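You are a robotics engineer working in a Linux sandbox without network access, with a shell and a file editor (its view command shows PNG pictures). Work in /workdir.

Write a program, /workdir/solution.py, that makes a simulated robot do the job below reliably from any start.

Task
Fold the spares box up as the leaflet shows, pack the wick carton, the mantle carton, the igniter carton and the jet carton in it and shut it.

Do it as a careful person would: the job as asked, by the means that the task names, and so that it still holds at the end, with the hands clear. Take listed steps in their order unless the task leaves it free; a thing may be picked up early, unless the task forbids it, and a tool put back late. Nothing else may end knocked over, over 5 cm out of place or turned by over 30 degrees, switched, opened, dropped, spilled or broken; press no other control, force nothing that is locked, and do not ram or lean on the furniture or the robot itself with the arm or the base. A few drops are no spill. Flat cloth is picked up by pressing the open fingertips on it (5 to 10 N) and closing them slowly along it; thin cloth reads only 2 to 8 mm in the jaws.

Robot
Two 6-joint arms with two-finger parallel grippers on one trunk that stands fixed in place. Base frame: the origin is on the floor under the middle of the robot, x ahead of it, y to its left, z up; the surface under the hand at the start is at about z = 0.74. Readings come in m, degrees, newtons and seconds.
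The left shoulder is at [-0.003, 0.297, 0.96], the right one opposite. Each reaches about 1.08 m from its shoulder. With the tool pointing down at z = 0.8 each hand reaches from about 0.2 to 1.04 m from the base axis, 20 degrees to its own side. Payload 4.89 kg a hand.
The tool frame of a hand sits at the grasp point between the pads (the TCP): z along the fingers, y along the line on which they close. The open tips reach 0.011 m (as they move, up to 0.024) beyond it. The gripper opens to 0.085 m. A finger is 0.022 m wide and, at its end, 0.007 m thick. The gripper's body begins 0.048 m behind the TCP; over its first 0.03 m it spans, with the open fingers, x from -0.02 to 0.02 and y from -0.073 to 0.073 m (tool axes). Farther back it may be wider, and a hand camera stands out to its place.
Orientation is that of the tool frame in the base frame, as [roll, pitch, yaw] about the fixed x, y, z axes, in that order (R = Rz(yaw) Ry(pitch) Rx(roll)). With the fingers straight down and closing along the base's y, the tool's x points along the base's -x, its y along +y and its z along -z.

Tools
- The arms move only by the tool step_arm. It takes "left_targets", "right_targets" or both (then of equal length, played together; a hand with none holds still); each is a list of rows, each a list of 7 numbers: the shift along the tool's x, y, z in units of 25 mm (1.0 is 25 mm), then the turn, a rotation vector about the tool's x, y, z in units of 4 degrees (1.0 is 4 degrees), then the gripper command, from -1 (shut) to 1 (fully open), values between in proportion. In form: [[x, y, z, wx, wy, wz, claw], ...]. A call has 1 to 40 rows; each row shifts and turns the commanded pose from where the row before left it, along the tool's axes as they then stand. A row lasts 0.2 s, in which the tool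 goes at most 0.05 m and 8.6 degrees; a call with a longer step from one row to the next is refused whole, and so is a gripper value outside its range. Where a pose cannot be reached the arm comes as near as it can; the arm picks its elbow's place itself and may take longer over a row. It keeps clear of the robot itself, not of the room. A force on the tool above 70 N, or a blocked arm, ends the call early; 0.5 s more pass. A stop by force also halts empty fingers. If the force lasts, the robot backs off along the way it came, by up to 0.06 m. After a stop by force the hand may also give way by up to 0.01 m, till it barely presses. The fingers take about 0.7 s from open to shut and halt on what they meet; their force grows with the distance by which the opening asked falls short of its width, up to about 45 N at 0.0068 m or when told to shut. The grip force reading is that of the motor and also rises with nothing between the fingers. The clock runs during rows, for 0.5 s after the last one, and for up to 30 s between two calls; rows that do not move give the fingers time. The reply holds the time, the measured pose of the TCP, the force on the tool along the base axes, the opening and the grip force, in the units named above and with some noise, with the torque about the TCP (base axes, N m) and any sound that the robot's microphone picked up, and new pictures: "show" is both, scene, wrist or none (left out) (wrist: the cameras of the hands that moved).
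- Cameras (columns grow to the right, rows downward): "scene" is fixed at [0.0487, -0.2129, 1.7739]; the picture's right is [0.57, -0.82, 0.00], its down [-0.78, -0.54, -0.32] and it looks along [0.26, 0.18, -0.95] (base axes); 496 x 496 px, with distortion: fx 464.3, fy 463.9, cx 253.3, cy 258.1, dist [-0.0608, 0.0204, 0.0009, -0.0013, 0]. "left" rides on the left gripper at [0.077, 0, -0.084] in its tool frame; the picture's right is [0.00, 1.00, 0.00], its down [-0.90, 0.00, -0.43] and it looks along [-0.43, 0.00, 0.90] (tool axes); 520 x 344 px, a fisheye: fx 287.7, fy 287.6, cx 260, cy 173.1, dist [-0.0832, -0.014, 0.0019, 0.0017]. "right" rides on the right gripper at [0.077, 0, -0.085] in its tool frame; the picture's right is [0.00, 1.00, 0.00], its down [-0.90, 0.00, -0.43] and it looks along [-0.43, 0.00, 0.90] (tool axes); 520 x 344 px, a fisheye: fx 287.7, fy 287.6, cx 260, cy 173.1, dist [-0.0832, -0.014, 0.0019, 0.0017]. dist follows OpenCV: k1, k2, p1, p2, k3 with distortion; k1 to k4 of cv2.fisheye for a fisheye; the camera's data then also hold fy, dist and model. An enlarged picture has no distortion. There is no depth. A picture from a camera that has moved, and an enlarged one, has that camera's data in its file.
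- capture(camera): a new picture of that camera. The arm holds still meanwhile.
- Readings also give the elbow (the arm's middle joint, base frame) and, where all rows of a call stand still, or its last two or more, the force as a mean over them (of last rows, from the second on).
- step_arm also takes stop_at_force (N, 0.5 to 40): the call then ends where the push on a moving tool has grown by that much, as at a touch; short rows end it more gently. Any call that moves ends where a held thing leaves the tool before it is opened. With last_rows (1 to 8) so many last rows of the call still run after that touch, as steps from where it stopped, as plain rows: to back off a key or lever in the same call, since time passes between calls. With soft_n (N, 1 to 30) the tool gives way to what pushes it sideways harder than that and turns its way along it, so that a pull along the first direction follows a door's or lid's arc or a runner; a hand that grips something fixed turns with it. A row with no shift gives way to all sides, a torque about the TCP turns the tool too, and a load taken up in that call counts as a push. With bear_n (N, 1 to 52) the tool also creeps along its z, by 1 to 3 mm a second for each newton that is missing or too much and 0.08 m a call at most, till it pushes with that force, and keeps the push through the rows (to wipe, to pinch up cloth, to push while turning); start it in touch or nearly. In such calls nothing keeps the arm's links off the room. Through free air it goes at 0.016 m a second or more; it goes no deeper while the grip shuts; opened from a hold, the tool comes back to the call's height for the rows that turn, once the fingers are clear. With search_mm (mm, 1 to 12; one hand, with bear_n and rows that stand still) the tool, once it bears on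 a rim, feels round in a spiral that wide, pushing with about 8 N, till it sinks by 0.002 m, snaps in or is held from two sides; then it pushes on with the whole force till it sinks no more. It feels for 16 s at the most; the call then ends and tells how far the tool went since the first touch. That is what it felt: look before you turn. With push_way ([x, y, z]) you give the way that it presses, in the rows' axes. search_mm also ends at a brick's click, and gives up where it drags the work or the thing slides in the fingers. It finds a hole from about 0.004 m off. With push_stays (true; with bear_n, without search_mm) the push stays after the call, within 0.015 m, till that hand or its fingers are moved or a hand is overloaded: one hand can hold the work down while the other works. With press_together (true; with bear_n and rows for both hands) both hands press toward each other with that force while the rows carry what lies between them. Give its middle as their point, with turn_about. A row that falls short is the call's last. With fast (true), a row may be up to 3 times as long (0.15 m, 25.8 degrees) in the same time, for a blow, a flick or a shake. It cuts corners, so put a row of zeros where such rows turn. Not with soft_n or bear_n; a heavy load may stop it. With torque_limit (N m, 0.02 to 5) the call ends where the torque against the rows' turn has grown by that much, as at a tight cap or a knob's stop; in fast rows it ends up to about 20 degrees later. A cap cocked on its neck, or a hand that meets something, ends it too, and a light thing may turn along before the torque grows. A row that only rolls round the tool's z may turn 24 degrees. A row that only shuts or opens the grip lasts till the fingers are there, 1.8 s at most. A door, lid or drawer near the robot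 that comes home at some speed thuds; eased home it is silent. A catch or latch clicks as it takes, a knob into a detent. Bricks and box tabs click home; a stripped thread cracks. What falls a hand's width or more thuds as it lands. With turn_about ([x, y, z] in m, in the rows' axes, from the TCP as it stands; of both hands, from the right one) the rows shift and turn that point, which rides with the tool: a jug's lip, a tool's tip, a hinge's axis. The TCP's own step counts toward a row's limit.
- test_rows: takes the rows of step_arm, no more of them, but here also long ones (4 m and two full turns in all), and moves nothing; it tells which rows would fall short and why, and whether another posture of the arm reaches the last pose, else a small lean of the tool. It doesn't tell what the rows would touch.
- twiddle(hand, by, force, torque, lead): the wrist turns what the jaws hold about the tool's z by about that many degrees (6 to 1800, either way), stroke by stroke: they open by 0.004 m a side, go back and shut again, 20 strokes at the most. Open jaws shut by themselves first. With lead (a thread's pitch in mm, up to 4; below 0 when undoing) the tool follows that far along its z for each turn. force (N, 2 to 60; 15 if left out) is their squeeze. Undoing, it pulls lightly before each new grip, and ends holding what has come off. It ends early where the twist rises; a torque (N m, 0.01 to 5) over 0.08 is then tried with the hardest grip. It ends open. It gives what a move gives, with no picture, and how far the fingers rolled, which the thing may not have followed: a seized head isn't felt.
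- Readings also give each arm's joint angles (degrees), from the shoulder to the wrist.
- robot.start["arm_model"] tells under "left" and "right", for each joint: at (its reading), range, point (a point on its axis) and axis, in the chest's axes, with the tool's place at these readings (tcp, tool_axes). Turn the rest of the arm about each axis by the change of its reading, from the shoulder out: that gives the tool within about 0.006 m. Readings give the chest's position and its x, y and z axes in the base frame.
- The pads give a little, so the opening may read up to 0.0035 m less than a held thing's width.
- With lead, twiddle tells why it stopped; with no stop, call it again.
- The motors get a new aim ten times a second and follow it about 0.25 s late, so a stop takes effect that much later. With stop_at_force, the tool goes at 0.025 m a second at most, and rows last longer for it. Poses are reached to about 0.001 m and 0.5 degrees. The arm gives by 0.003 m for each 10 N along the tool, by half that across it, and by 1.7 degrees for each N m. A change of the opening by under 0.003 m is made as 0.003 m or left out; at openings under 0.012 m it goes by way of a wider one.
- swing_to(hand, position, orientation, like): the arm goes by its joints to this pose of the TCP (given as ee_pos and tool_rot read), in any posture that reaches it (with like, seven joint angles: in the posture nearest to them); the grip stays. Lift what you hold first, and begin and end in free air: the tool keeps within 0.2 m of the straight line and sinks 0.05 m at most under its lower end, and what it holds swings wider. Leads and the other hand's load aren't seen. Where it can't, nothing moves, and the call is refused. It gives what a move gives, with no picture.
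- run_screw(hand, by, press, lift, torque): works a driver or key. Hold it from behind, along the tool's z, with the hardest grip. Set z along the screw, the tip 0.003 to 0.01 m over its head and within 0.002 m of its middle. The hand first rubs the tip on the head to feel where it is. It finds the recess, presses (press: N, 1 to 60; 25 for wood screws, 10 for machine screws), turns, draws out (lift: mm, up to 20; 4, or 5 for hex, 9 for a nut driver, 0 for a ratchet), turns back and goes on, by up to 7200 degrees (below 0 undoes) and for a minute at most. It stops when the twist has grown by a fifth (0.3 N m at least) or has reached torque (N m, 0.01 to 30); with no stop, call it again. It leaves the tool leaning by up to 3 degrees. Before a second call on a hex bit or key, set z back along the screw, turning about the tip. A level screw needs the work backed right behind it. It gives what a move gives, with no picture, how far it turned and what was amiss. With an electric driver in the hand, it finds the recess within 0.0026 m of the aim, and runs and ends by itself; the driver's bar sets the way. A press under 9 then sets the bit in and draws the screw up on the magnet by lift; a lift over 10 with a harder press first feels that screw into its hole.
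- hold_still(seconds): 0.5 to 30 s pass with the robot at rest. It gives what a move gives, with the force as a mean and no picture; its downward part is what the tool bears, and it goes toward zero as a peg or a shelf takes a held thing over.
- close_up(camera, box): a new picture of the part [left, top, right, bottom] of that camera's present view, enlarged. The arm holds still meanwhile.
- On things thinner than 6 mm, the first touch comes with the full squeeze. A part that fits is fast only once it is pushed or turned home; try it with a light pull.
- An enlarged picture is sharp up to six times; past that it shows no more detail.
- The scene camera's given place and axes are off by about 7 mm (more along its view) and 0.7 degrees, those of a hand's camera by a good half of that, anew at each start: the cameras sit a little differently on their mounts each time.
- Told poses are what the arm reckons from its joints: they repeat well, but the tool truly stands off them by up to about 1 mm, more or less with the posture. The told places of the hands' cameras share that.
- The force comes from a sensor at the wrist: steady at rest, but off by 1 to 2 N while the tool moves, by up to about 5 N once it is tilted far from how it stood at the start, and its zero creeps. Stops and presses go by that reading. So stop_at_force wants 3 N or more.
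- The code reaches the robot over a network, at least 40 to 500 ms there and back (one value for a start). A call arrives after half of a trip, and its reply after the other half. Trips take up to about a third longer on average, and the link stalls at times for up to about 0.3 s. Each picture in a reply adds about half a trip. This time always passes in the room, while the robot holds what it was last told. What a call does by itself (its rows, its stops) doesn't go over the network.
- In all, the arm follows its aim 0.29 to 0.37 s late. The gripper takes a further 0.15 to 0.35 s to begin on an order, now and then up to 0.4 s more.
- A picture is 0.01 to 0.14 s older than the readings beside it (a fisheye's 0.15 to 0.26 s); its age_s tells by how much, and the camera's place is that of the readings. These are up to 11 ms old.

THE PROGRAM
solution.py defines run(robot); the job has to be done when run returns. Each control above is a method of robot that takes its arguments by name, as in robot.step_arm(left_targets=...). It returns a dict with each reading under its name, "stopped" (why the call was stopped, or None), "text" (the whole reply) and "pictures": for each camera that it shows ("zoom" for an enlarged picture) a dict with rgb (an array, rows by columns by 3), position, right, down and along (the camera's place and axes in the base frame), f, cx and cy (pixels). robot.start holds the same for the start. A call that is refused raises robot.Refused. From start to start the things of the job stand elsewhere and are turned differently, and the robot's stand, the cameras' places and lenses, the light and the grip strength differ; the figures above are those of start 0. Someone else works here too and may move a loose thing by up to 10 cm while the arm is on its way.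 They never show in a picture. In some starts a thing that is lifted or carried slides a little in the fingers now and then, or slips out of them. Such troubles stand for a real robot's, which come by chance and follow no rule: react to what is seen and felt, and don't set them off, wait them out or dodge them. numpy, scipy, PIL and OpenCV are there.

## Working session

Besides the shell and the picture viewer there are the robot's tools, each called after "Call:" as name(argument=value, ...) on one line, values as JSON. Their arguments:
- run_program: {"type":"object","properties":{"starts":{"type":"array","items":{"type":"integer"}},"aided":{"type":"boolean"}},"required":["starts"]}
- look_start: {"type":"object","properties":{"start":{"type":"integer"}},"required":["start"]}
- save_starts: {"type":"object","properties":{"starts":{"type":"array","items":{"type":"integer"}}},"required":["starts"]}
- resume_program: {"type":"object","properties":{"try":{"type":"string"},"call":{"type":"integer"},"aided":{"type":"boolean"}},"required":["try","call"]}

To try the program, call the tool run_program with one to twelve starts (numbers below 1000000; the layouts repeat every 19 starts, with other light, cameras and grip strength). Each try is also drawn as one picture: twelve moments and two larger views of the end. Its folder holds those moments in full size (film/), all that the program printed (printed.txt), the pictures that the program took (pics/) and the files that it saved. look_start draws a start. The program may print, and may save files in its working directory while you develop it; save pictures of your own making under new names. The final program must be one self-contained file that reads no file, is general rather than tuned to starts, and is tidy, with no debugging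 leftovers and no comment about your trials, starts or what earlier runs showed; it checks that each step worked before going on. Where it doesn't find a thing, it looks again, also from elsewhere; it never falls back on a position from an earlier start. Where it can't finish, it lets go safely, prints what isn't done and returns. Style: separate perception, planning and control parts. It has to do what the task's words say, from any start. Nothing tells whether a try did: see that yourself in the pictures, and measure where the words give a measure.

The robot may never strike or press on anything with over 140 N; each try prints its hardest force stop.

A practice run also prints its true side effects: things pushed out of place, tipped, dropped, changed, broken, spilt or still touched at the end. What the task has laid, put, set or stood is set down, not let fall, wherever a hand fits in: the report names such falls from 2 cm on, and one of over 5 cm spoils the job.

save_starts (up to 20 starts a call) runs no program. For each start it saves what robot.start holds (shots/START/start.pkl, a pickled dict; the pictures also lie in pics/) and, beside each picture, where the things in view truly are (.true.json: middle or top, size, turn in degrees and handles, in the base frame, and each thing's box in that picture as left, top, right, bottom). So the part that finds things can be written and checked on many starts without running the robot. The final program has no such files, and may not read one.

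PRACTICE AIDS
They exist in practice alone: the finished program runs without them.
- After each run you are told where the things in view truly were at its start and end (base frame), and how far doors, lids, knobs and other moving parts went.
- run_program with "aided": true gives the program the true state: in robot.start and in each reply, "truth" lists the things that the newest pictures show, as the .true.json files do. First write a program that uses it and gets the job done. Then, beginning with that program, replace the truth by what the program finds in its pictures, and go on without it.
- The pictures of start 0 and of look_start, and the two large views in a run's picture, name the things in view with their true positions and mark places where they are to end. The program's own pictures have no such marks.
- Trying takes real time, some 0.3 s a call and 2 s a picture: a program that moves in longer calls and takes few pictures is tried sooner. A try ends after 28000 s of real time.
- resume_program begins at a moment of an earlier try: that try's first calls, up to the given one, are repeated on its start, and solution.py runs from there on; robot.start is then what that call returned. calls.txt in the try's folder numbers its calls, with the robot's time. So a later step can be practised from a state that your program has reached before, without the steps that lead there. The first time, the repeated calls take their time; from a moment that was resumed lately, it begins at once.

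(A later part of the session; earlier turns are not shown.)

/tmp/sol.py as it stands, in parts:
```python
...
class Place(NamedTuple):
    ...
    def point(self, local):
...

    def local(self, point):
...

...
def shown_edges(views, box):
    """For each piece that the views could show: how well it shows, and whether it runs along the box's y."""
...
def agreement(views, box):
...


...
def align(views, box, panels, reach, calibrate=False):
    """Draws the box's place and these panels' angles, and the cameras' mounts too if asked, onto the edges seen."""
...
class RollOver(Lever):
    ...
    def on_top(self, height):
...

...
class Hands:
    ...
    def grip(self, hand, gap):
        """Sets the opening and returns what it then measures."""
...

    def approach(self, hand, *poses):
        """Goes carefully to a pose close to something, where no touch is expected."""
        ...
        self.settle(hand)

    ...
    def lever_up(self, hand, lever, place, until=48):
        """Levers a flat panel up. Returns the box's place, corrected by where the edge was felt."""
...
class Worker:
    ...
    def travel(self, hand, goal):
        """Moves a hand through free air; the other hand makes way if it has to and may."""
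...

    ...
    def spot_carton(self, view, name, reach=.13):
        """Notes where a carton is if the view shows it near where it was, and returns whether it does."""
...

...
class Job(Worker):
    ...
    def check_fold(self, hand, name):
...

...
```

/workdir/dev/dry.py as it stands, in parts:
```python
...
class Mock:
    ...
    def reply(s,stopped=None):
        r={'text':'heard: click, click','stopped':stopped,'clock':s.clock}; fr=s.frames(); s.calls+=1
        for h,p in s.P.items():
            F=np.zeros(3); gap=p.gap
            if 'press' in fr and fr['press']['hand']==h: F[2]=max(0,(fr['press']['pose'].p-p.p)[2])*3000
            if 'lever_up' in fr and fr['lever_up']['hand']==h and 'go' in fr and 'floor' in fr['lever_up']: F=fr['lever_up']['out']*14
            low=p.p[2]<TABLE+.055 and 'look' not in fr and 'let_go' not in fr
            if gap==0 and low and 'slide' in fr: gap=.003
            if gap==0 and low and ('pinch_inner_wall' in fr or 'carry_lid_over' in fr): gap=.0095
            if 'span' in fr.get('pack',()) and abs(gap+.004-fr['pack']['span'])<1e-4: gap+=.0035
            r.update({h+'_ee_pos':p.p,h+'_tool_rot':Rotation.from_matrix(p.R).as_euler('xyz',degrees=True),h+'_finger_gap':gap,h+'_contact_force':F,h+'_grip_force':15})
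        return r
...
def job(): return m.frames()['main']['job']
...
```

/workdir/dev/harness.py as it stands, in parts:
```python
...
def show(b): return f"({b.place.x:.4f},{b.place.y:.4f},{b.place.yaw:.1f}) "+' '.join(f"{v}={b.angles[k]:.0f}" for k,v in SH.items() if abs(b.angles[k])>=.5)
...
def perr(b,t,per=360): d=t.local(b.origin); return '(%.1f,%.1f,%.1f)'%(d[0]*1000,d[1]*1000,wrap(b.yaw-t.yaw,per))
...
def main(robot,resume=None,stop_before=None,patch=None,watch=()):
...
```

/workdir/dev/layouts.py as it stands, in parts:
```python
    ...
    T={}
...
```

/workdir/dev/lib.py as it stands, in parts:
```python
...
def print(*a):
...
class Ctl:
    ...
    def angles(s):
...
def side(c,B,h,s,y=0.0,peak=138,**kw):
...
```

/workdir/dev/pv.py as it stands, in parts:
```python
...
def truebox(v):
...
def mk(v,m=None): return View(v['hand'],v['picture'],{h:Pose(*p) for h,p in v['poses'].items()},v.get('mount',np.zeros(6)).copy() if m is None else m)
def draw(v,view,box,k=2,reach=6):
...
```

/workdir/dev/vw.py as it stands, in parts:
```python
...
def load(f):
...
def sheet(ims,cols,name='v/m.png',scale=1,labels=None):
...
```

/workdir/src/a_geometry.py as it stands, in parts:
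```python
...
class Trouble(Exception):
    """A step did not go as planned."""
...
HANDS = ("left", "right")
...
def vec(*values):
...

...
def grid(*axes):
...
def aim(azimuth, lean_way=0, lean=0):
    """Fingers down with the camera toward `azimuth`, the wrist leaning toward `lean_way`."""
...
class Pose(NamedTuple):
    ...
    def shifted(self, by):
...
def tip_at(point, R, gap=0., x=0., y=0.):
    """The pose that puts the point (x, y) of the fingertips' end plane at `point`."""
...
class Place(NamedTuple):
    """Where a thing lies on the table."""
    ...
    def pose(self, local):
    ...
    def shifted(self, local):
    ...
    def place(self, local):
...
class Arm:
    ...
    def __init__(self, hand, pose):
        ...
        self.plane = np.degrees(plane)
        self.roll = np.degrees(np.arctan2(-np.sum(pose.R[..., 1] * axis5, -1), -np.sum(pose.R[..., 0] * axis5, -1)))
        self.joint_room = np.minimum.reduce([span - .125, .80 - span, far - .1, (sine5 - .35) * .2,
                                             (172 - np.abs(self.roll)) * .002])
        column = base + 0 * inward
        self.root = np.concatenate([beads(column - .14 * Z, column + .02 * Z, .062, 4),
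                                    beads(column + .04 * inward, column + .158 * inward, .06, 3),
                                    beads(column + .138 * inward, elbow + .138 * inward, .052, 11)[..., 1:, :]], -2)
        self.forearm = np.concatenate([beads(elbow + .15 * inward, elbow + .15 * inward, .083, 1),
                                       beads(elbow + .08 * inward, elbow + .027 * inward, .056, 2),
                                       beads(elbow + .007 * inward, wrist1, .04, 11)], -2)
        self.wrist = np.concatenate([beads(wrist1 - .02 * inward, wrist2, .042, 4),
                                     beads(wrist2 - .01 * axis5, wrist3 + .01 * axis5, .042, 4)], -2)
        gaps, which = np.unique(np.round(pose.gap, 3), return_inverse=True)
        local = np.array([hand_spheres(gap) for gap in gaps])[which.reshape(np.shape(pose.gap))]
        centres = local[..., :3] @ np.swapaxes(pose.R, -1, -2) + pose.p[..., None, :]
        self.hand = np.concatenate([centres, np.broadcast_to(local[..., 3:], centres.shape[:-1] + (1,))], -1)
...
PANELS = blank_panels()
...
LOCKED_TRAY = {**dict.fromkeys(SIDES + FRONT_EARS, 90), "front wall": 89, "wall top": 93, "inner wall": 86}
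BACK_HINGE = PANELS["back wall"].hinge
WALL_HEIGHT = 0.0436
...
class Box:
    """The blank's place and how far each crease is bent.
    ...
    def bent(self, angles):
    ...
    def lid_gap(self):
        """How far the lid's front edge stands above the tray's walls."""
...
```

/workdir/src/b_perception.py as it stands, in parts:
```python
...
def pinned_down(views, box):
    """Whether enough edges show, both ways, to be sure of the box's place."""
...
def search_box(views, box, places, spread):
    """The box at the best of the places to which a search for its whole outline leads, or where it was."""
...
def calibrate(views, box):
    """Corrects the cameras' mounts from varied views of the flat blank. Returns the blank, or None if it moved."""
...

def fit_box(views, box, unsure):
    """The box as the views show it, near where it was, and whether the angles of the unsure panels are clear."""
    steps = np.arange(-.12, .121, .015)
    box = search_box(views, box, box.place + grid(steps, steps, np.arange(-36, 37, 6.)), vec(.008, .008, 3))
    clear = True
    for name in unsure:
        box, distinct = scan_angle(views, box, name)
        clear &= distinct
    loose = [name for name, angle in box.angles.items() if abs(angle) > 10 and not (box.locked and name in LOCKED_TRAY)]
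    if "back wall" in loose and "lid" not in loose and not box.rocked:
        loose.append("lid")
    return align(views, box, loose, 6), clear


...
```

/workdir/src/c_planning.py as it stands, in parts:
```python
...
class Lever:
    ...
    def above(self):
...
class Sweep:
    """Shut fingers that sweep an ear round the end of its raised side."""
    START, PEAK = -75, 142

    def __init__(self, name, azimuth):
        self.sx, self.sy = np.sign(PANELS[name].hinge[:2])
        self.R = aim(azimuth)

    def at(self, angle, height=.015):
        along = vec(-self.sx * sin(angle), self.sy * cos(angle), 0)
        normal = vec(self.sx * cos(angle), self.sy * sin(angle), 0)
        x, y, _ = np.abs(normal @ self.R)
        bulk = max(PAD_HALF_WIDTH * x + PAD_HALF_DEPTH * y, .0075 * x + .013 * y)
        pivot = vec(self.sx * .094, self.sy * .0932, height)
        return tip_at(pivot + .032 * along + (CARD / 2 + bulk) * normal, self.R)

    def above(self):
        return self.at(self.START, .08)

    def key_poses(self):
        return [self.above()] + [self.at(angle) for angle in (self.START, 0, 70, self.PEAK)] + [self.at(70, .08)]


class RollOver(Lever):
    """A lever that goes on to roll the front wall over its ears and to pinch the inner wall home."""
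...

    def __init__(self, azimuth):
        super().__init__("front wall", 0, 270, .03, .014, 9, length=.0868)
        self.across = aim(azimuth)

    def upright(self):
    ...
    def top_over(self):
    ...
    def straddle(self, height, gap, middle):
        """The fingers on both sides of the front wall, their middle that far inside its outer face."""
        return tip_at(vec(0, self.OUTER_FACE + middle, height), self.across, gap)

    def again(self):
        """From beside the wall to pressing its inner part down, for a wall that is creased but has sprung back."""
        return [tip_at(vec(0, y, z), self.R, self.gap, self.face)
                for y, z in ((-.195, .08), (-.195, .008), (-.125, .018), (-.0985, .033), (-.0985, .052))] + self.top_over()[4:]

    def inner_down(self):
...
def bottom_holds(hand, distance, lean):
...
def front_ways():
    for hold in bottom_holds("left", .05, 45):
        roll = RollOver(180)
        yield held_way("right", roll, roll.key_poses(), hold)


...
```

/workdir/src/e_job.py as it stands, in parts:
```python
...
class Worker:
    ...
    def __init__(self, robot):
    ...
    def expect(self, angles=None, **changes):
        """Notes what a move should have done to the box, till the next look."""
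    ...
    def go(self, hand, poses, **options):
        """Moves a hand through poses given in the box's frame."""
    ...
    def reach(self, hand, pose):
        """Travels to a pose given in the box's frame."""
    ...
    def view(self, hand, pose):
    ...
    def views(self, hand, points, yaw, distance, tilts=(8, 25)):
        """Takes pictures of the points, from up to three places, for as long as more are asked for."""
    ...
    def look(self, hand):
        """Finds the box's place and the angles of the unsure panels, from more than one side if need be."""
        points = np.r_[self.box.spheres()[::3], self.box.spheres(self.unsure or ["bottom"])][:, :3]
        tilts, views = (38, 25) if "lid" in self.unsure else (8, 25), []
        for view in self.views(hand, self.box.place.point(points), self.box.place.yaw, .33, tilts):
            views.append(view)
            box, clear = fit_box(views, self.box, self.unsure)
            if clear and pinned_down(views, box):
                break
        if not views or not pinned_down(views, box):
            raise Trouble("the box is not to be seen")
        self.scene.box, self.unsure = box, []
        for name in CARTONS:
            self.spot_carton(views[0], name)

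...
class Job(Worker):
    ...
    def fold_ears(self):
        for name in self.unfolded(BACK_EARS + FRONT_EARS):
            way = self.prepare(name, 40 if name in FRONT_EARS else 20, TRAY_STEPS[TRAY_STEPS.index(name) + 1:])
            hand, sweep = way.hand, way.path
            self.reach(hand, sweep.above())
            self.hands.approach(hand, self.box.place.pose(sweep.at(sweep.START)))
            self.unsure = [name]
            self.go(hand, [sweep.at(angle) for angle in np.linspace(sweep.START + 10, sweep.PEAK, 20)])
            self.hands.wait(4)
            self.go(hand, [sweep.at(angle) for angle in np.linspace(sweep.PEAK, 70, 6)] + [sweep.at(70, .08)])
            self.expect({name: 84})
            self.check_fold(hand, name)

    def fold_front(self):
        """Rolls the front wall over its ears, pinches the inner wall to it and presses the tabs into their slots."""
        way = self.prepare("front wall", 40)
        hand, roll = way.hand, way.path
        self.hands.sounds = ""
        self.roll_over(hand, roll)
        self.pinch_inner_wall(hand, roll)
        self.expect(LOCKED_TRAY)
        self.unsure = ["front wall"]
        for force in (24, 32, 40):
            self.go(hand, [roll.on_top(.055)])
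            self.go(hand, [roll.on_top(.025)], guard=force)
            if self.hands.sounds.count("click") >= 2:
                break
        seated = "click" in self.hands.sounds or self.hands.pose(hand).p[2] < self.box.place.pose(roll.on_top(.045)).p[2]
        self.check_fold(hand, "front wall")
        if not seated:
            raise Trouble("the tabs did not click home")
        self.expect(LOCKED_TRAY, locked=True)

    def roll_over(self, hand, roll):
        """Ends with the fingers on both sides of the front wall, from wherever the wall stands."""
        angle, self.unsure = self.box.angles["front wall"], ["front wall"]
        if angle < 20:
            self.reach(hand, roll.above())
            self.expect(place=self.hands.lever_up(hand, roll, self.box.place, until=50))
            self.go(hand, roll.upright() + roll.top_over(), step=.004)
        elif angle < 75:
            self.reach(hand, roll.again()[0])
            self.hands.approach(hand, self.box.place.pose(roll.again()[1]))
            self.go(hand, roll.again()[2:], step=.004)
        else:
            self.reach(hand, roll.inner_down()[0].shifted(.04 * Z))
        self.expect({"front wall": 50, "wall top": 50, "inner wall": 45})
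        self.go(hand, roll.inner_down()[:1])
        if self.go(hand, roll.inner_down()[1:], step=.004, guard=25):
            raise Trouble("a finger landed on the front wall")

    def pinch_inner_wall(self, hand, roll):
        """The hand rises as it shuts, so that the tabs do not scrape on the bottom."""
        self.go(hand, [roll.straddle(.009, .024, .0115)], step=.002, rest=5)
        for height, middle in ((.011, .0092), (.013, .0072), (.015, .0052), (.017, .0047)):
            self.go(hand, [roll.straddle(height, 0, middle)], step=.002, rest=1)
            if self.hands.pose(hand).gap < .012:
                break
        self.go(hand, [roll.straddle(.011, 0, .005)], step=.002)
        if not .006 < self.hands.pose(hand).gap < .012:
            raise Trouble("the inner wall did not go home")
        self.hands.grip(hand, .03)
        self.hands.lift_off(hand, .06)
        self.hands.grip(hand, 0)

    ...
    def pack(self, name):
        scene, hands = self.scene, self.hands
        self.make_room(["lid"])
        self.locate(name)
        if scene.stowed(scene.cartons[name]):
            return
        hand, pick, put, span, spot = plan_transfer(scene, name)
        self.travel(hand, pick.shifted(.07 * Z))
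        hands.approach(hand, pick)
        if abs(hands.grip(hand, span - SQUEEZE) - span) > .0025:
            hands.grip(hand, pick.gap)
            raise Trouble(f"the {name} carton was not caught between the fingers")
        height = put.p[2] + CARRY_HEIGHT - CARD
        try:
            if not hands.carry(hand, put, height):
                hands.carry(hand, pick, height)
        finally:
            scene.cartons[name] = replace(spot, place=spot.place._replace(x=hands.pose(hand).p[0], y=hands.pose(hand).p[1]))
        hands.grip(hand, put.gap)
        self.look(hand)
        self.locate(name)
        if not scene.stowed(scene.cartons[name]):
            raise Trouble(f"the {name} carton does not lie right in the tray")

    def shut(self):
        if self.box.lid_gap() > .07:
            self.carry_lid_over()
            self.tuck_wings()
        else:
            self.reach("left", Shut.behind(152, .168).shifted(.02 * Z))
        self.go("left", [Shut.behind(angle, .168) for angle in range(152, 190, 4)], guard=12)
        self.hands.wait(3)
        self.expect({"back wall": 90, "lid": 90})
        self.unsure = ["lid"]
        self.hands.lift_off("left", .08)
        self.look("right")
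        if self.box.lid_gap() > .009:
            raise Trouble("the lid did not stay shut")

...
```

```bash
cd /workdir
python - <<'E'
import re
def sub(f,a,b):
    s=open(f).read(); assert s.count(a)==1,(f,a,s.count(a)); open(f,'w').write(s.replace(a,b))
c='src/c_planning.py'; e='src/e_job.py'; b='src/b_perception.py'; g='src/a_geometry.py'
sub(c,'''    """Shut fingers that sweep an ear round the end of its raised side."""''','''    """Shut fingers that sweep an ear round the end of its raised side.

    Where the ear passes over the slots they rise and slide toward its crease, so that friction lifts it clear.
    """''')
sub(c,'''    def at(self, angle, height=.015):
''','''    def at(self, angle, height=None):
        height = height or np.interp(angle, (65, 115), (.007, .024))
        radius = np.interp(angle, (0, 62, 115), (.032, .04, .028))
''')
sub(c,"pivot + .032 * along","pivot + radius * along")
sub(c,'''        """From beside the wall to pressing its inner part down, for a wall that is creased but has sprung back."""
        return [tip_at(vec(0, y, z), self.R, self.gap, self.face)
                for y, z in ((-.195, .08), (-.195, .008), (-.125, .018), (-.0985, .033), (-.0985, .052))] + self.top_over()[4:]
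''','''        """For a wall that has sprung back: the outer fingertip pushes it upright, the other comes down on its inner part."""
        stages = ((-.045, .08, .05, 35), (-.045, .018, .05, 35), (0, .03, .05, 35), (0, .03, .036, 20), (0, .03, .033, 0))
        return [tip_at(vec(0, self.OUTER_FACE + y, z), aim(180, 270, lean), gap, 0, -gap / 2) for y, z, gap, lean in stages]

    def from_behind(self):
        """For a wall that is partly raised and still straight."""
        return [tip_at(vec(0, y, z), self.R, self.gap, self.face) for y, z in ((-.195, .08), (-.195, .008), (-.125, .018))]
''')
sub(c,'''    def __init__(self, azimuth):
        super().__init__("front wall", 0, 270, .03, .014, 9, length=.0868)
        self.across = aim(azimuth)
''','''    def __init__(self):
        super().__init__("front wall", 0, 270, .03, .014, 9, length=.0868)
''')
sub(c,"self.across, gap)","aim(180), gap)")
sub(c,'''    for hold in bottom_holds("left", .05, 45):
        roll = RollOver(180)
''','''    roll = RollOver()
    for hold in bottom_holds("left", .05, 45):
''')
sub(g,"elbow + .15 * inward, .083, 1)","elbow + .15 * inward, .1, 1)")
sub(g,'''BACK_HINGE = PANELS''','''SPRUNG_WALL = {"front wall": 51, "wall top": 55, "inner wall": 62}
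SHUT_LID = {"back wall": 90, "lid": 90}
BACK_HINGE = PANELS''')
sub(e,'''            self.go(hand, [sweep.at(angle) for angle in np.linspace(sweep.START + 10, sweep.PEAK, 20)])
''','''            if self.go(hand, [sweep.at(angle) for angle in np.linspace(sweep.START + 10, sweep.PEAK, 20)], guard=7):
                raise Trouble(f"the {name} caught on something")
''')
sub(e,'''        if angle < 20:
            self.reach(hand, roll.above())
            self.expect(place=self.hands.lever_up(hand, roll, self.box.place, until=50))
            self.go(hand, roll.upright() + roll.top_over(), step=.004)
        elif angle < 75:
            self.reach(hand, roll.again()[0])
            self.hands.approach(hand, self.box.place.pose(roll.again()[1]))
            self.go(hand, roll.again()[2:], step=.004)
        else:
            self.reach(hand, roll.inner_down()[0].shifted(.04 * Z))
        self.expect({"front wall": 50, "wall top": 50, "inner wall": 45})
        self.go(hand, roll.inner_down()[:1])
        if self.go(hand, roll.inner_down()[1:], step=.004, guard=25):
''','''        if self.box.angles["wall top"] > 20:
            path, down = roll.again(), roll.inner_down()[3:]
        else:
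            path, down = roll.from_behind() + roll.upright()[1:] + roll.top_over(), roll.inner_down()
        if angle < 20:
            self.reach(hand, roll.above())
            self.expect(place=self.hands.lever_up(hand, roll, self.box.place, until=50))
            self.go(hand, roll.upright() + roll.top_over(), step=.004)
        else:
            self.reach(hand, path[0])
            self.hands.approach(hand, self.box.place.pose(path[1]))
            self.go(hand, path[2:], step=.004)
        self.expect(SPRUNG_WALL)
        self.go(hand, down[:1])
        if self.go(hand, down[1:], step=.004, guard=25):
''')
sub(e,'''        self.go(hand, [roll.straddle(.011, 0, .005)], step=.002)
''','''        self.go(hand, [roll.straddle(.0045, 0, .005)], step=.002)
''')
sub(e,'''so that the tabs do not scrape on the bottom."""''','''so that the tabs do not scrape on the bottom; then it drags them down."""''')
sub(e,"        if self.box.lid_gap() > .07:\n",'''        if self.box.angles["back wall"] + self.box.angles["lid"] < 145:\n''')
sub(e,'''self.expect({"back wall": 90, "lid": 90})''',"self.expect(SHUT_LID)")
sub(b,'''def fit_box(views, box, unsure):
    """The box as the views show it, near where it was, and whether the angles of the unsure panels are clear."""
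    steps = np.arange(-.12, .121, .015)
    box = search_box(views, box, box.place + grid(steps, steps, np.arange(-36, 37, 6.)), vec(.008, .008, 3))
    clear = True
''','''OTHER_SHAPES = {"lid": [{"back wall": 40, "lid": 22}, {"back wall": 30, "lid": 0}],
                "front wall": [SPRUNG_WALL, dict.fromkeys(SPRUNG_WALL, 0)]}


def fit_box(views, box, unsure):
    """The box as the views show it, near where it was, and whether the angles of the unsure panels are clear."""
    steps = np.arange(-.12, .121, .015)
    places = box.place + grid(steps, steps, np.arange(-36, 37, 6.))
    guesses = [box] + [box.bent(shape) for name in unsure for shape in OTHER_SHAPES.get(name, ())]
    box = max((search_box(views, guess, places, vec(.008, .008, 3)) for guess in guesses), key=partial(agreement, views))
    clear = True
''')
E
cat > /tmp/t8.py <<'E'
import sys; sys.path[:0]=['/workdir/dev']
from pv import *
import time
for run,ns in (('043_start0',(170,175,193,214)),('043_start3',(379,381,383,417,419,421,423)),('043_start2',None),('043_start4',None),('043_start5',None)):
    V=views(run)
    V=[v for v in V if (v['n'] in ns if ns else v['unsure'] in (['lid'],['front wall']))]
    for v in V:
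        g=v['guess']; b=Box(Place(*g[0]),dict(g[1]),*g[2:]); t=truebox(v); vw=mk(v); un=['front wall'] if not b.locked else ['lid']
        t0=time.time(); f,clear=fit_box([vw],b,un)
        print(run,v['n'],un,clear,pinned_down([vw],f),harness.perr(f.place,t.place),{harness.SH[k]:(round(f.angles[k]),round(t.angles[k])) for k in ((*SPRUNG_WALL,) if un==['front wall'] else ('back wall','lid'))},'gap %.1f/%.1f'%(f.lid_gap()*1e3,t.lid_gap()*1e3),round(time.time()-t0,1))
E
OMP_NUM_THREADS=1 python /tmp/t8.py
```

```text
043_start0 170 ['front wall'] True True (0.4,-0.3,-0.1) {'FW': (50, 51), 'WT': (56, 93), 'IW': (62, 63)} gap -42.1/-42.1 0.7
043_start0 175 ['front wall'] True True (0.8,-0.5,0.0) {'FW': (48, 34), 'WT': (57, 91), 'IW': (63, 63)} gap -42.1/-42.1 0.7
043_start0 193 ['front wall'] True True (0.4,-0.7,-0.1) {'FW': (50, 32), 'WT': (56, 88), 'IW': (63, 63)} gap -42.1/-42.1 0.7
043_start0 214 ['front wall'] True True (0.5,-0.1,0.0) {'FW': (43, 50), 'WT': (56, 50), 'IW': (61, 58)} gap -42.1/-42.1 0.7
043_start3 379 ['lid'] True False (-7.5,-53.6,-6.3) {'BW': (29, 31), 'LID': (0, 90)} gap 66.2/135.7 1.3
043_start3 381 ['lid'] False False (13.0,-23.1,-3.7) {'BW': (0, 90), 'LID': (50, -2)} gap 98.4/181.1 1.4
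043_start3 383 ['lid'] True True (-0.3,-0.2,-0.8) {'BW': (25, 31), 'LID': (4, -2)} gap 64.7/67.5 1.4
043_start3 417 ['lid'] True False (-7.3,-46.0,-5.8) {'BW': (41, 90), 'LID': (17, 22)} gap 139.5/167.3 1.4
043_start3 419 ['lid'] False False (12.3,-19.5,-4.4) {'BW': (38, 90), 'LID': (16, 22)} gap 131.8/167.3 1.5
043_start3 421 ['lid'] False False (-3.1,0.0,-0.5) {'BW': (44, 40), 'LID': (17, 22)} gap 145.7/145.2 1.4
043_start3 423 ['lid'] True False (-7.4,-46.0,-5.8) {'BW': (41, 90), 'LID': (17, 22)} gap 139.1/167.3 1.5
043_start2 136 ['front wall'] True True (2.3,47.1,0.8) {'FW': (53, 89), 'WT': (55, 94), 'IW': (61, 85)} gap -42.1/-42.1 0.7
043_start2 289 ['lid'] True True (-0.8,-36.8,0.3) {'BW': (27, 30), 'LID': (3, 90)} gap 67.0/136.0 1.4
043_start2 299 ['lid'] True True (-0.9,-36.8,0.3) {'BW': (27, 30), 'LID': (2, 90)} gap 67.0/136.0 1.4
043_start2 309 ['lid'] True True (-0.4,-36.9,0.4) {'BW': (27, 30), 'LID': (3, 90)} gap 67.1/136.0 1.4
043_start2 319 ['lid'] True True (-0.6,-36.9,0.3) {'BW': (27, 30), 'LID': (3, 90)} gap 66.5/136.0 1.4
043_start2 329 ['lid'] True True (-0.6,-36.7,0.4) {'BW': (30, 30), 'LID': (-1, 90)} gap 66.7/136.0 1.4
043_start4 179 ['front wall'] True True (-0.5,2.0,0.1) {'FW': (88, 89), 'WT': (93, 94), 'IW': (86, 85)} gap -42.1/-42.1 0.6
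043_start4 346 ['lid'] True True (-6.8,-52.1,-6.3) {'BW': (27, 31), 'LID': (3, 90)} gap 67.1/135.7 1.4
043_start4 356 ['lid'] True True (-6.9,-52.3,-6.2) {'BW': (27, 31), 'LID': (3, 90)} gap 67.2/135.7 1.4
043_start4 384 ['lid'] True True (-1.9,1.1,0.1) {'BW': (91, 91), 'LID': (96, 90)} gap -22.7/-1.8 1.3
043_start5 182 ['front wall'] True True (2.6,46.7,0.9) {'FW': (53, 89), 'WT': (55, 94), 'IW': (62, 85)} gap -42.1/-41.7 0.6
043_start5 347 ['lid'] True True (-6.7,-52.3,-5.6) {'BW': (30, 30), 'LID': (-1, 90)} gap 65.1/136.2 1.4
043_start5 357 ['lid'] True True (-6.2,-52.1,-5.5) {'BW': (30, 30), 'LID': (-1, 90)} gap 65.5/136.2 1.3
043_start5 367 ['lid'] True True (-6.5,-52.5,-5.8) {'BW': (26, 30), 'LID': (3, 90)} gap 65.2/136.2 1.3
043_start5 377 ['lid'] True True (-6.8,-52.5,-5.8) {'BW': (26, 30), 'LID': (3, 90)} gap 65.1/136.2 1.3
043_start5 387 ['lid'] True True (-6.7,-52.4,-5.8) {'BW': (26, 30), 'LID': (3, 90)} gap 65.1/136.2 1.3
```

```bash
cd /workdir; cat > /tmp/t9.py <<'E'
import sys; sys.path[:0]=['/workdir/dev']
from pv import *
ims=[]
for run,n,un in (('043_start2',136,['front wall']),('043_start3',417,['lid']),('043_start4',384,['lid'])):
    v=load(f'/workdir/runs/{run}/views/{n:04d}.pkl'); g=v['guess']; b=Box(Place(*g[0]),dict(g[1]),*g[2:]); vw=mk(v)
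    f,_=fit_box([vw],b,un); ims.append(draw(v,vw,f)); s,l=shown_edges([vw],f); print(run,harness.show(f),agreement([vw],f),len(s),s[l].mean(),s[~l].mean(),l.sum())
    if n==136:
        f=align([vw],b,(),6); ims.append(draw(v,vw,f)); s,l=shown_edges([vw],f); print(run,harness.show(f),agreement([vw],f),len(s),s[l].mean(),s[~l].mean(),l.sum())
sheet(ims,2,scale=.8)
E
OMP_NUM_THREADS=1 python /tmp/t9.py
```

```text
043_start2 (0.4249,0.1750,-19.5) RS=92 LS=85 RF=90 LF=90 RB=84 LB=82 FW=53 WT=55 IW=61 21.189104 55 0.71787524 0.6488739 29
043_start2 (0.4066,0.1323,-20.0) RS=90 LS=90 RF=90 LF=90 RB=84 LB=82 FW=89 WT=93 IW=86 20.26175 48 0.87216467 0.47204494 30
043_start3 (0.4429,0.1759,-3.2) RS=90 LS=90 RF=90 LF=90 RB=84 LB=83 FW=89 WT=93 IW=86 BW=41 LID=17 FL=107 LW=90 RW=89 3.6820765 74 0.3671808 0.30857623 52
043_start4 (0.4367,0.1846,-2.4) RS=90 LS=90 RF=90 LF=90 RB=82 LB=82 FW=89 WT=93 IW=86 BW=91 LID=96 FL=102 LW=87 RW=90 19.50413 65 0.62166715 0.57151604 37
```

View /workdir/v/m.png

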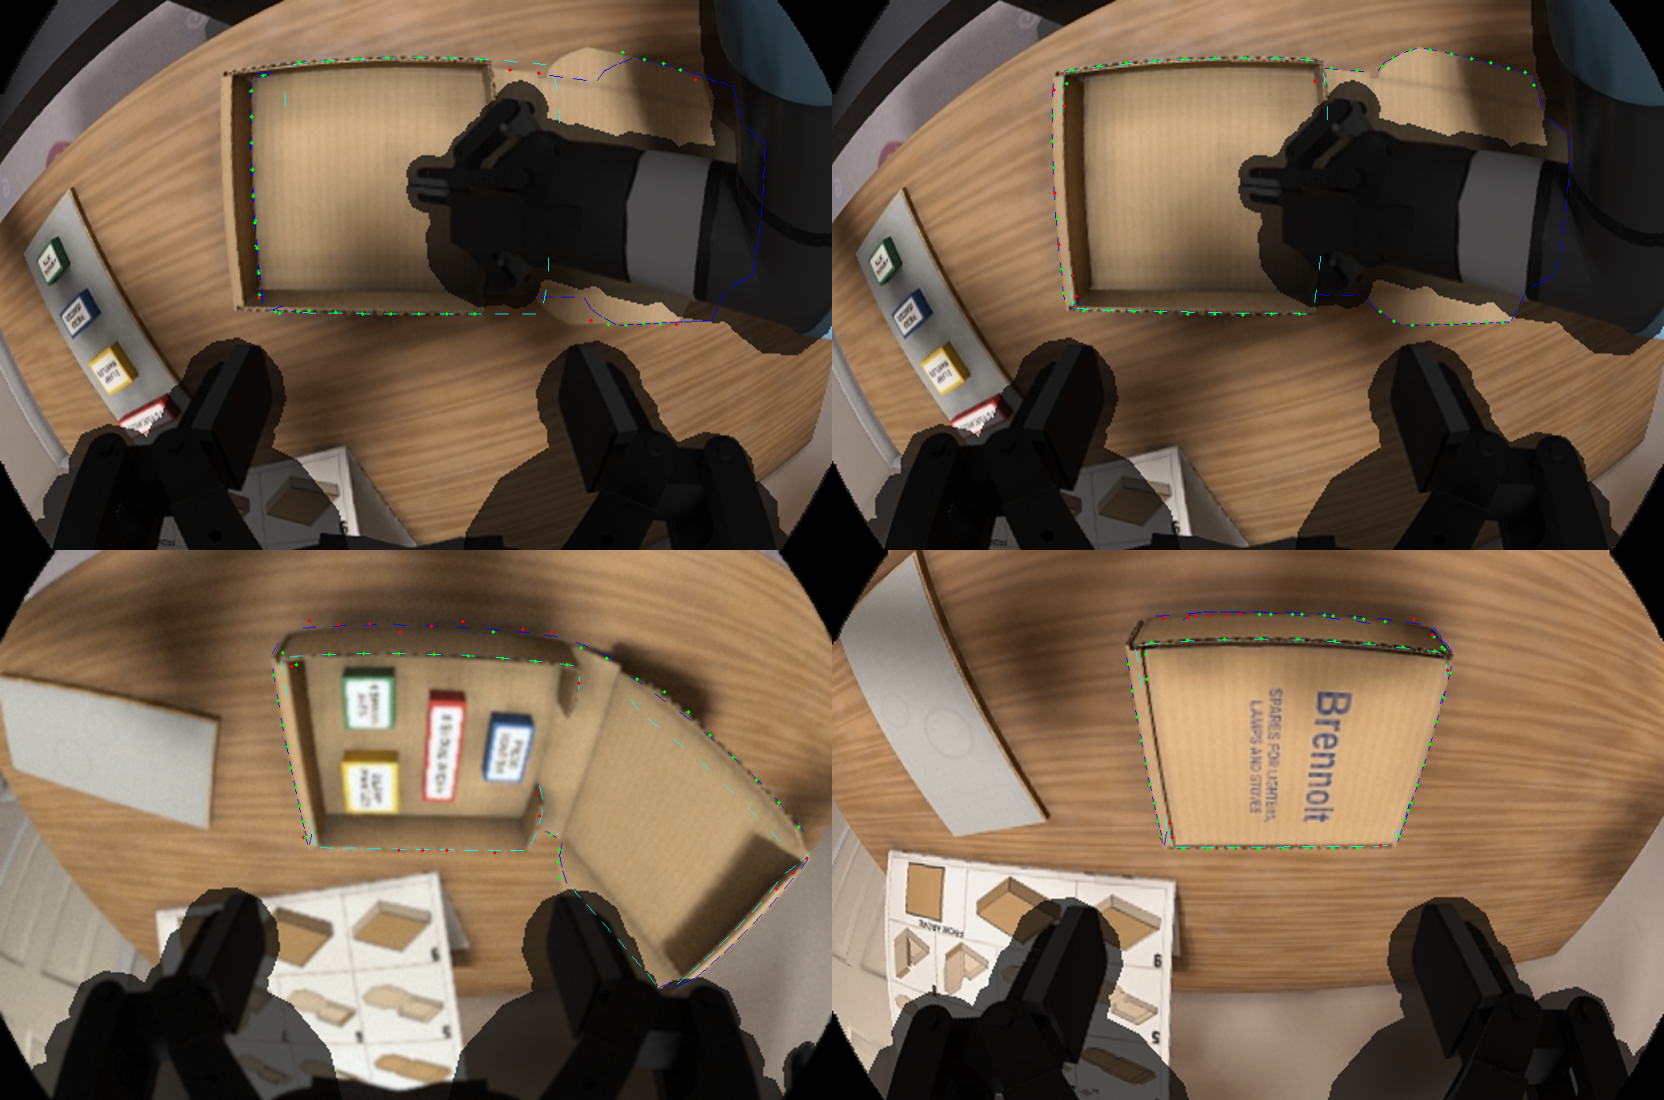

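```bash
cd /workdir; cat > /tmp/t10.py <<'E'
import sys; sys.path[:0]=['/workdir/dev']
from pv import *
import re
for s in (0,2,3,4,5,6,7,8,9,10):
    out=[]
    for v in views(f'043_start{s}'):
        if not v['guess'] or 'look' not in v['caller'] or v['unsure']==['lid']: continue
        vw=mk(v); t=truebox(v); b=align([vw],t,(),6); sh,l=shown_edges([vw],b)
        out.append((min(sh[l].mean(),sh[~l].mean()),sh[l].mean(),sh[~l].mean(),min(sh[l].sum(),sh[~l].sum()),v['n'],v['hand'][0],v['step'][:14]))
    out.sort(); print(s,len(out),'median %.2f'%out[len(out)//2][0],' | '.join('%.2f %.2f n%.0f #%d%s %s'%o[1:] for o in out[:3]))
E
OMP_NUM_THREADS=1 python /tmp/t10.py 2>&1 | grep -v Warn; grep -c LOOSE runs/043_start*/log.txt | tr '\n' ' '; grep -c UNCLEAR runs/043_start*/log.txt | tr '\n' ' '
```

```text
0 23 median 0.64 0.76 0.48 n16 #81l fold the ears  | 0.83 0.49 n15 #202r roll the front | 0.82 0.51 n15 #170r roll the front
2 29 median 0.59 0.36 0.46 n10 #205l fold the wings | 0.81 0.43 n14 #157r fold the back  | 0.46 0.47 n11 #207l fold the wings
3 42 median 0.51 0.53 0.29 n4 #297l fold the wings | 0.38 0.44 n17 #309r lower the tray | 0.55 0.39 n15 #243r fold the back 
4 35 median 0.63 0.83 0.35 n15 #212r fold the back  | 0.58 0.45 n12 #264l fold the wings | 0.52 0.48 n11 #262l fold the wings
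5 35 median 0.65 0.66 0.49 n10 #265l fold the wings | 0.52 0.58 n21 #98l fold the ears  | 0.63 0.52 n20 #215r fold the back 
6 35 median 0.57 0.77 0.48 n8 #135r fold the ears  | 0.48 0.49 n12 #272l fold the wings | 0.75 0.48 n18 #91l fold the sides
7 31 median 0.60 0.62 0.37 n15 #272r pack the wick  | 0.63 0.41 n13 #343r shut the lid | 0.66 0.43 n14 #311r pack the jet c
8 31 median 0.58 0.35 0.50 n10 #227l fold the wings | 0.76 0.40 n13 #179r fold the back  | 0.46 0.41 n11 #229l fold the wings
9 34 median 0.60 0.47 0.23 n4 #245l fold the wings | 0.25 0.46 n7 #241l fold the wings | 0.34 0.64 n9 #229l fold the wings
10 33 median 0.59 0.74 0.40 n13 #194r fold the back  | 0.60 0.45 n11 #243l fold the wings | 0.51 0.48 n11 #241l fold the wings
runs/043_start0/log.txt:0 runs/043_start10/log.txt:0 runs/043_start2/log.txt:1 runs/043_start3/log.txt:16 runs/043_start4/log.txt:0 runs/043_start5/log.txt:0 runs/043_start6/log.txt:0 runs/043_start7/log.txt:0 runs/043_start8/log.txt:1 runs/043_start9/log.txt:0 runs/043_start0/log.txt:1 runs/043_start10/log.txt:1 runs/043_start2/log.txt:1 runs/043_start3/log.txt:12 runs/043_start4/log.txt:2 runs/043_start5/log.txt:0 runs/043_start6/log.txt:0 runs/043_start7/log.txt:0 runs/043_start8/log.txt:0 runs/043_start9/log.txt:2 
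```

```bash
cd /workdir; cat > /tmp/sub.py <<'E'
def sub(f,a,b):
    f={'a':'src/a_geometry.py','b':'src/b_perception.py','c':'src/c_planning.py','d':'src/d_control.py','e':'src/e_job.py'}.get(f,f)
    f=f if f[0]=='/' else '/workdir/'+f
    s=open(f).read(); assert s.count(a)==1,(f,a,s.count(a)); open(f,'w').write(s.replace(a,b))
E
cp /tmp/sub.py dev/sub.py; python - <<'E'
import sys; sys.path.insert(0,'/workdir/dev'); from sub import sub
sub('b','''OTHER_SHAPES = {"lid": [{"back wall": 40, "lid": 22}, {"back wall": 30, "lid": 0}],
                "front wall": [SPRUNG_WALL, dict.fromkeys(SPRUNG_WALL, 0)]}


def fit_box(views, box, unsure):
    """The box as the views show it, near where it was, and whether the angles of the unsure panels are clear."""
    steps = np.arange(-.12, .121, .015)
    places = box.place + grid(steps, steps, np.arange(-36, 37, 6.))
    guesses = [box] + [box.bent(shape) for name in unsure for shape in OTHER_SHAPES.get(name, ())]
    box = max((search_box(views, guess, places, vec(.008, .008, 3)) for guess in guesses), key=partial(agreement, views))
    clear = True
''','''def fit_box(views, box, unsure=(), held=False):
    """The box as the views show it, near where it was, and whether the angles of the unsure panels are clear."""
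    steps = np.arange(-.12, .121, .015)
    places = box.place + grid(steps, steps, np.arange(-36, 37, 6.))
    box = align(views, box, (), 12) if held else search_box(views, box, places, vec(.008, .008, 3))
    clear = True
''')
sub('b','''    return all(part.sum() > max(4, .38 * len(part)) for part in (shown[lengthwise], shown[~lengthwise]))''',
'''    share = np.interp(len(views), (1, 3), (.38, .28))
    return all(part.sum() > max(4, share * len(part)) for part in (shown[lengthwise], shown[~lengthwise]))''')
sub('b','''    boxes = [fit_box([view], box, ())[0] for view in views]
    views = [view for view, seen in zip(views, boxes)
             if pinned_down([view], seen) and np.linalg.norm(seen.place.origin - boxes[-1].place.origin) < .018]
    if min(sum(view.hand == hand for view in views) for hand in HANDS) < 3:
        return None
    return align(views, align(views, boxes[-1], (), 8, calibrate=True), (), 4, calibrate=True)
''','''    box = replace(box, place=Place(*np.median([fit_box([view], box)[0].place for view in views], 0)))
    for reach in (10, 6, 4):
        box = align(views, box, (), reach, calibrate=True)
    agreeing = [view.hand for view in views if pinned_down([view], box)]
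    return box if min(map(agreeing.count, HANDS)) >= 3 else None
''')
E
cat > /tmp/t11.py <<'E'
import sys; sys.path[:0]=['/workdir/dev']
from pv import *
for s in (0,2,3,4,5,6,7,8,9,10):
    V=[v for v in views(f'043_start{s}') if 'survey' in v['caller'] and v['guess']]
    for k in range(0,len(V),8):
        W=V[k:k+8]; M={h:np.zeros(6) for h in HANDS}; vs=[mk(v,M[v['hand']]) for v in W]; g=W[0]['guess']
        b=calibrate(vs,Box(Place(*g[0]))); t=truebox(W[-1])
        ref=next(v for v in views(f'043_start{s}') if v['n']>V[-1]['n'] and v['hand']=='left')['mount']
        print(s,len(W),b and harness.perr(b.place,t.place),*[harness.fm(m[:3],1000)+harness.fm(m[3:]) for m in M.values()],'ref L',harness.fm(ref[:3],1000),b and np.round([shown_edges([v],b)[0].mean() for v in vs],2))
E
OMP_NUM_THREADS=1 python /tmp/t11.py
```

```text
0 8 (-0.0,0.5,-0.1) (3.3,0.8,3.5)(0.1,0.1,0.1) (2.5,-0.6,1.0)(-0.2,-0.1,0.4) ref L (3.3,0.8,3.5) [0.75 0.78 0.78 0.77 0.78 0.79 0.8  0.79]
2 8 (0.3,1.1,0.3) (1.7,1.8,-0.2)(0.4,-0.2,0.3) (2.1,0.4,-4.6)(0.2,0.4,0.3) ref L (1.7,1.8,-0.2) [0.71 0.75 0.71 0.76 0.76 0.79 0.75 0.78]
3 8 (-0.7,0.3,-0.2) (-2.0,-5.4,4.0)(0.2,0.2,0.0) (3.3,0.0,-8.7)(0.5,-0.2,0.1) ref L (-2.0,-5.5,4.0) [0.71 0.74 0.72 0.77 0.69 0.72 0.69 0.72]
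4 8 (-0.5,1.2,0.0) (3.9,-2.3,-1.8)(-0.0,0.0,0.6) (-1.8,-0.5,3.3)(0.3,0.1,-0.1) ref L (3.8,-2.3,-1.8) [0.78 0.81 0.79 0.82 0.77 0.8  0.82 0.82]
5 8 (0.2,1.5,0.5) (1.4,3.1,-2.4)(-0.3,-0.2,0.4) (-2.6,-3.8,-5.1)(-0.4,-0.1,0.2) ref L (1.1,2.4,-2.7) [0.84 0.87 0.84 0.9  0.77 0.77 0.77 0.77]
6 8 (-0.6,0.6,-0.0) (-2.8,0.9,-9.5)(0.2,-0.5,-0.3) (0.4,-2.5,-1.2)(-0.1,-0.2,0.1) ref L (-2.5,2.0,-9.3) [0.82 0.84 0.82 0.82 0.8  0.88 0.8  0.76]
6 8 (-0.8,0.8,-0.0) (-2.5,2.0,-9.3)(0.1,-0.5,-0.2) (0.7,-2.3,-1.3)(-0.1,-0.3,0.1) ref L (-2.5,2.0,-9.3) [0.85 0.84 0.85 0.82 0.79 0.88 0.8  0.75]
7 8 (-0.0,1.2,-0.0) (-0.0,3.2,0.2)(-0.2,-0.1,-0.2) (-1.7,-0.2,-2.2)(0.0,-0.1,0.4) ref L (-0.0,3.2,0.2) [0.77 0.8  0.78 0.79 0.78 0.79 0.76 0.78]
8 8 (-0.0,0.1,-0.4) (4.5,-0.7,3.3)(-0.1,0.9,0.1) (-0.7,6.3,3.2)(-0.0,-0.3,-0.6) ref L (4.5,-0.7,3.3) [0.8  0.84 0.79 0.81 0.78 0.82 0.79 0.89]
9 8 (-0.1,0.7,-0.1) (3.8,3.6,1.7)(0.2,-0.4,0.0) (-1.0,-0.8,5.1)(0.1,0.3,-0.4) ref L (3.8,3.6,1.7) [0.73 0.79 0.73 0.8  0.77 0.81 0.77 0.82]
10 8 (1.4,0.2,0.3) (1.7,4.1,0.2)(-0.2,-0.4,0.6) (-3.1,-0.9,-3.5)(-0.1,0.2,0.1) ref L (1.7,4.1,0.2) [0.8  0.88 0.84 0.83 0.81 0.83 0.84 0.85]
```

```bash
cd /workdir; python - <<'E'
import sys; sys.path.insert(0,'/workdir/dev'); from sub import sub
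sub('b','''if pinned_down([view], box)]
''','''if shown_edges([view], box)[0].mean() > .5]
''')
sub('a','''SHUT_LID = {"back wall": 90, "lid": 90}
''','''SHUT_LID = {"back wall": 90, "lid": 90, **dict.fromkeys(WINGS, 90)}
SPRUNG_LID = {"back wall": 38, "lid": 15, **dict.fromkeys(WINGS, 58)}
''')
sub('e','''        tilts, views = (38, 25) if "lid" in self.unsure else (8, 25), []
        for view in self.views(hand, self.box.place.point(points), self.box.place.yaw, .33, tilts):
            views.append(view)
            box, clear = fit_box(views, self.box, self.unsure)
''','''        tilts, views = (30, 8) if "lid" in self.unsure else (8, 25), []
        for view in self.views(hand, self.box.place.point(points), self.box.place.yaw, .33, tilts):
            views.append(view)
            if "lid" in self.unsure:
                self.expect(SPRUNG_LID if any(self.spot_carton(views[0], name) for name in CARTONS) else SHUT_LID)
            box, clear = fit_box(views, self.box, self.unsure, held=bool(self.spots and self.unsure))
''')
sub('e','''        self.expect(LOCKED_TRAY)
        self.unsure = ["front wall"]
        for force in (24, 32, 40):
            self.go(hand, [roll.on_top(.055)])
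            self.go(hand, [roll.on_top(.025)], guard=force)
            if self.hands.sounds.count("click") >= 2:
                break
        seated = "click" in self.hands.sounds or self.hands.pose(hand).p[2] < self.box.place.pose(roll.on_top(.045)).p[2]
        self.check_fold(hand, "front wall")
        if not seated:
            raise Trouble("the tabs did not click home")
        self.expect(LOCKED_TRAY, locked=True)
''','''        for force in (24, 34):
            self.go(hand, [roll.on_top(.055)])
            self.go(hand, [roll.on_top(.025)], guard=force)
            if self.hands.sounds.count("click") >= 2:
                break
        if "click" in self.hands.sounds:
            self.expect(LOCKED_TRAY)
        self.check_fold(hand, "front wall")
        self.expect(LOCKED_TRAY, locked=True)
''')
sub('e','''        self.travel(hand, pick.shifted(.07 * Z))
        hands.approach(hand, pick)
''','''        planned = scene.cartons[name].place
        self.spot_carton(self.view(hand, pick.shifted(.07 * Z)), name)
        if np.linalg.norm(planned.local(scene.cartons[name].place.origin)) > .005:
            raise Trouble(f"the {name} carton has moved")
        hands.approach(hand, pick)
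''')
sub('e','''        self.expect(SHUT_LID)
        self.unsure''','''        self.expect(SHUT_LID)
        self.unsure''')
E
cat > solution.py <<'E'
import sys; sys.path.insert(0,'/workdir/dev'); import harness
from harness import *
def patch(job,spy):
    job.withdraw=lambda:None
    p=job.pinch_inner_wall; n=[0]
    def pin(hand,roll):
        n[0]+=1
        if n[0]==1:
            job.go(hand,[roll.straddle(.009,.024,.0115)],step=.002,rest=5); job.go(hand,[roll.straddle(.02,.014,.007)],step=.002,rest=5); job.hands.grip(hand,.06); raise Trouble('test')
        p(hand,roll)
    job.pinch_inner_wall=pin
def run(robot): harness.main(robot,resume=('043_start0',139),stop_before='back wall',patch=patch,watch=('pinch_inner_wall','fold_front','roll_over','pin'))
E
for k in 0 3 7; do OMP_NUM_THREADS=1 python dev/dry.py $k; done
```

```text
CRASH fold the sides up TypeError("<lambda>() got an unexpected keyword argument 'held'")
0 calib [4, 4] calls 37 clock 75 cpu 1 (0.0491, 'left', ['attempt:478', 'survey:157', 'view:87']) slides 0
CRASH fold the sides up TypeError("<lambda>() got an unexpected keyword argument 'held'")
3 calib [4, 4] calls 38 clock 79 cpu 1 (0.032, 'right', ['attempt:478', 'survey:157', 'view:87']) slides 0
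CRASH fold the sides up TypeError("<lambda>() got an unexpected keyword argument 'held'")
7 calib [4, 4] calls 38 clock 79 cpu 1 (0.0216, 'right', ['attempt:478', 'survey:157', 'view:87']) slides 0
```

Call:
resume_program(try="043_start0", call=139, aided=true)

```text
start 0: the program ran to its end; ended at 626 s after 52 calls; force stops 0; side effects: spares box is still touched; picture: runs/046_start0/film.png
truly, at the start (base frame, m): spares box middle [0.351, 0.099, 0.741], turned 11.0 degrees; wick carton middle [0.452, -0.342, 0.759], turned -138.0 degrees; spares box inside top [0.35, 0.101, 0.743], turned 11.0 degrees; mantle carton middle [0.407, -0.293, 0.759], turned -138.0 degrees; igniter carton middle [0.359, -0.24, 0.759], turned -138.0 degrees; jet carton middle [0.313, -0.19, 0.759], turned -138.0 degrees; spares box leaflet middle [0.688, -0.096, 0.873], turned -79.0 degrees; spares box right front ear middle [0.483, 0.004, 0.741], turned to 0.0 degrees (shut 90.0, open 0.0); spares box right side middle [0.461, 0.12, 0.741], turned to 0.0 degrees (shut 90.0, open 0.0); spares board middle [0.381, -0.265, 0.745], turned -138.0 degrees; spares box front wall middle [0.372, -0.016, 0.741], turned to -0.0 degrees (shut 90.0, open 0.0); spares box wall top middle [0.377, -0.039, 0.741], turned to 0.0 degrees (shut 90.0, open 0.0); spares box inner wall middle [0.381, -0.062, 0.741], turned to 0.0 degrees (shut 90.0, open 0.0); spares box right back ear middle [0.439, 0.234, 0.741], turned to 0.0 degrees (shut 90.0, open 0.0); spares box left front ear middle [0.263, -0.038, 0.741], turned to 0.0 degrees (shut 90.0, open 0.0); spares box back wall middle [0.329, 0.214, 0.741], turned to -0.0 degrees (shut 90.0, open 0.0)
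truly, at the end (base frame, m): spares box middle [0.422, 0.142, 0.741], turned -15.0 degrees; wick carton middle [0.452, -0.342, 0.759], turned -138.0 degrees; spares box inside top [0.422, 0.144, 0.743], turned -15.0 degrees; mantle carton middle [0.407, -0.293, 0.759], turned -138.0 degrees; igniter carton middle [0.359, -0.24, 0.759], turned -138.0 degrees; jet carton middle [0.313, -0.19, 0.759], turned -138.0 degrees; spares box back wall middle [0.452, 0.255, 0.741], turned to 0.0 degrees (shut 90.0, open 0.0); spares box right back ear middle [0.513, 0.217, 0.762], turned to 83.7 degrees (shut 90.0, open 0.0); spares box left back ear middle [0.38, 0.253, 0.762], turned to 82.7 degrees (shut 90.0, open 0.0); spares box right side middle [0.51, 0.119, 0.762], turned to 89.9 degrees (shut 90.0, open 0.0); spares box left side middle [0.333, 0.165, 0.762], turned to 89.9 degrees (shut 90.0, open 0.0); spares box inner wall middle [0.399, 0.055, 0.762], turned to 85.4 degrees (shut 90.0, open 0.0); spares box wall top middle [0.398, 0.052, 0.782], turned to 93.6 degrees (shut 90.0, open 0.0); spares box front wall middle [0.397, 0.048, 0.762], turned to 89.3 degrees (shut 90.0, open 0.0); spares box right front ear middle [0.462, 0.035, 0.762], turned to 89.5 degrees (shut 90.0, open 0.0); spares box left front ear middle [0.334, 0.069, 0.762], turned to 89.5 degrees (shut 90.0, open 0.0)
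truly, parts that move: spares box right front ear turns from 90 (shut) to 0 (open) degrees: 0 at the start, 0 to 90.9 on the way, 89.5 at the end; spares box right side turns from 90 (shut) to 0 (open) degrees: 0 at the start, 0 to 90 on the way, 89.9 at the end; spares box front wall turns from 90 (shut) to 0 (open) degrees: -0 at the start, -0 to 90.7 on the way, 89.3 at the end; spares box wall top turns from 90 (shut) to 0 (open) degrees: 0 at the start, 0 to 96.9 on the way, 93.6 at the end; spares box inner wall turns from 90 (shut) to 0 (open) degrees: 0 at the start, 0 to 108.6 on the way, 85.4 at the end; spares box right back ear turns from 90 (shut) to 0 (open) degrees: 0 at the start, 0 to 83.7 on the way, 83.7 at the end; spares box left front ear turns from 90 (shut) to 0 (open) degrees: 0 at the start, 0 to 90.6 on the way, 89.5 at the end; spares box back wall turns from 90 (shut) to 0 (open) degrees: -0 at the start, -0 to 0.1 on the way, 0 at the end
Trouble with 'roll the front wall over': test
```

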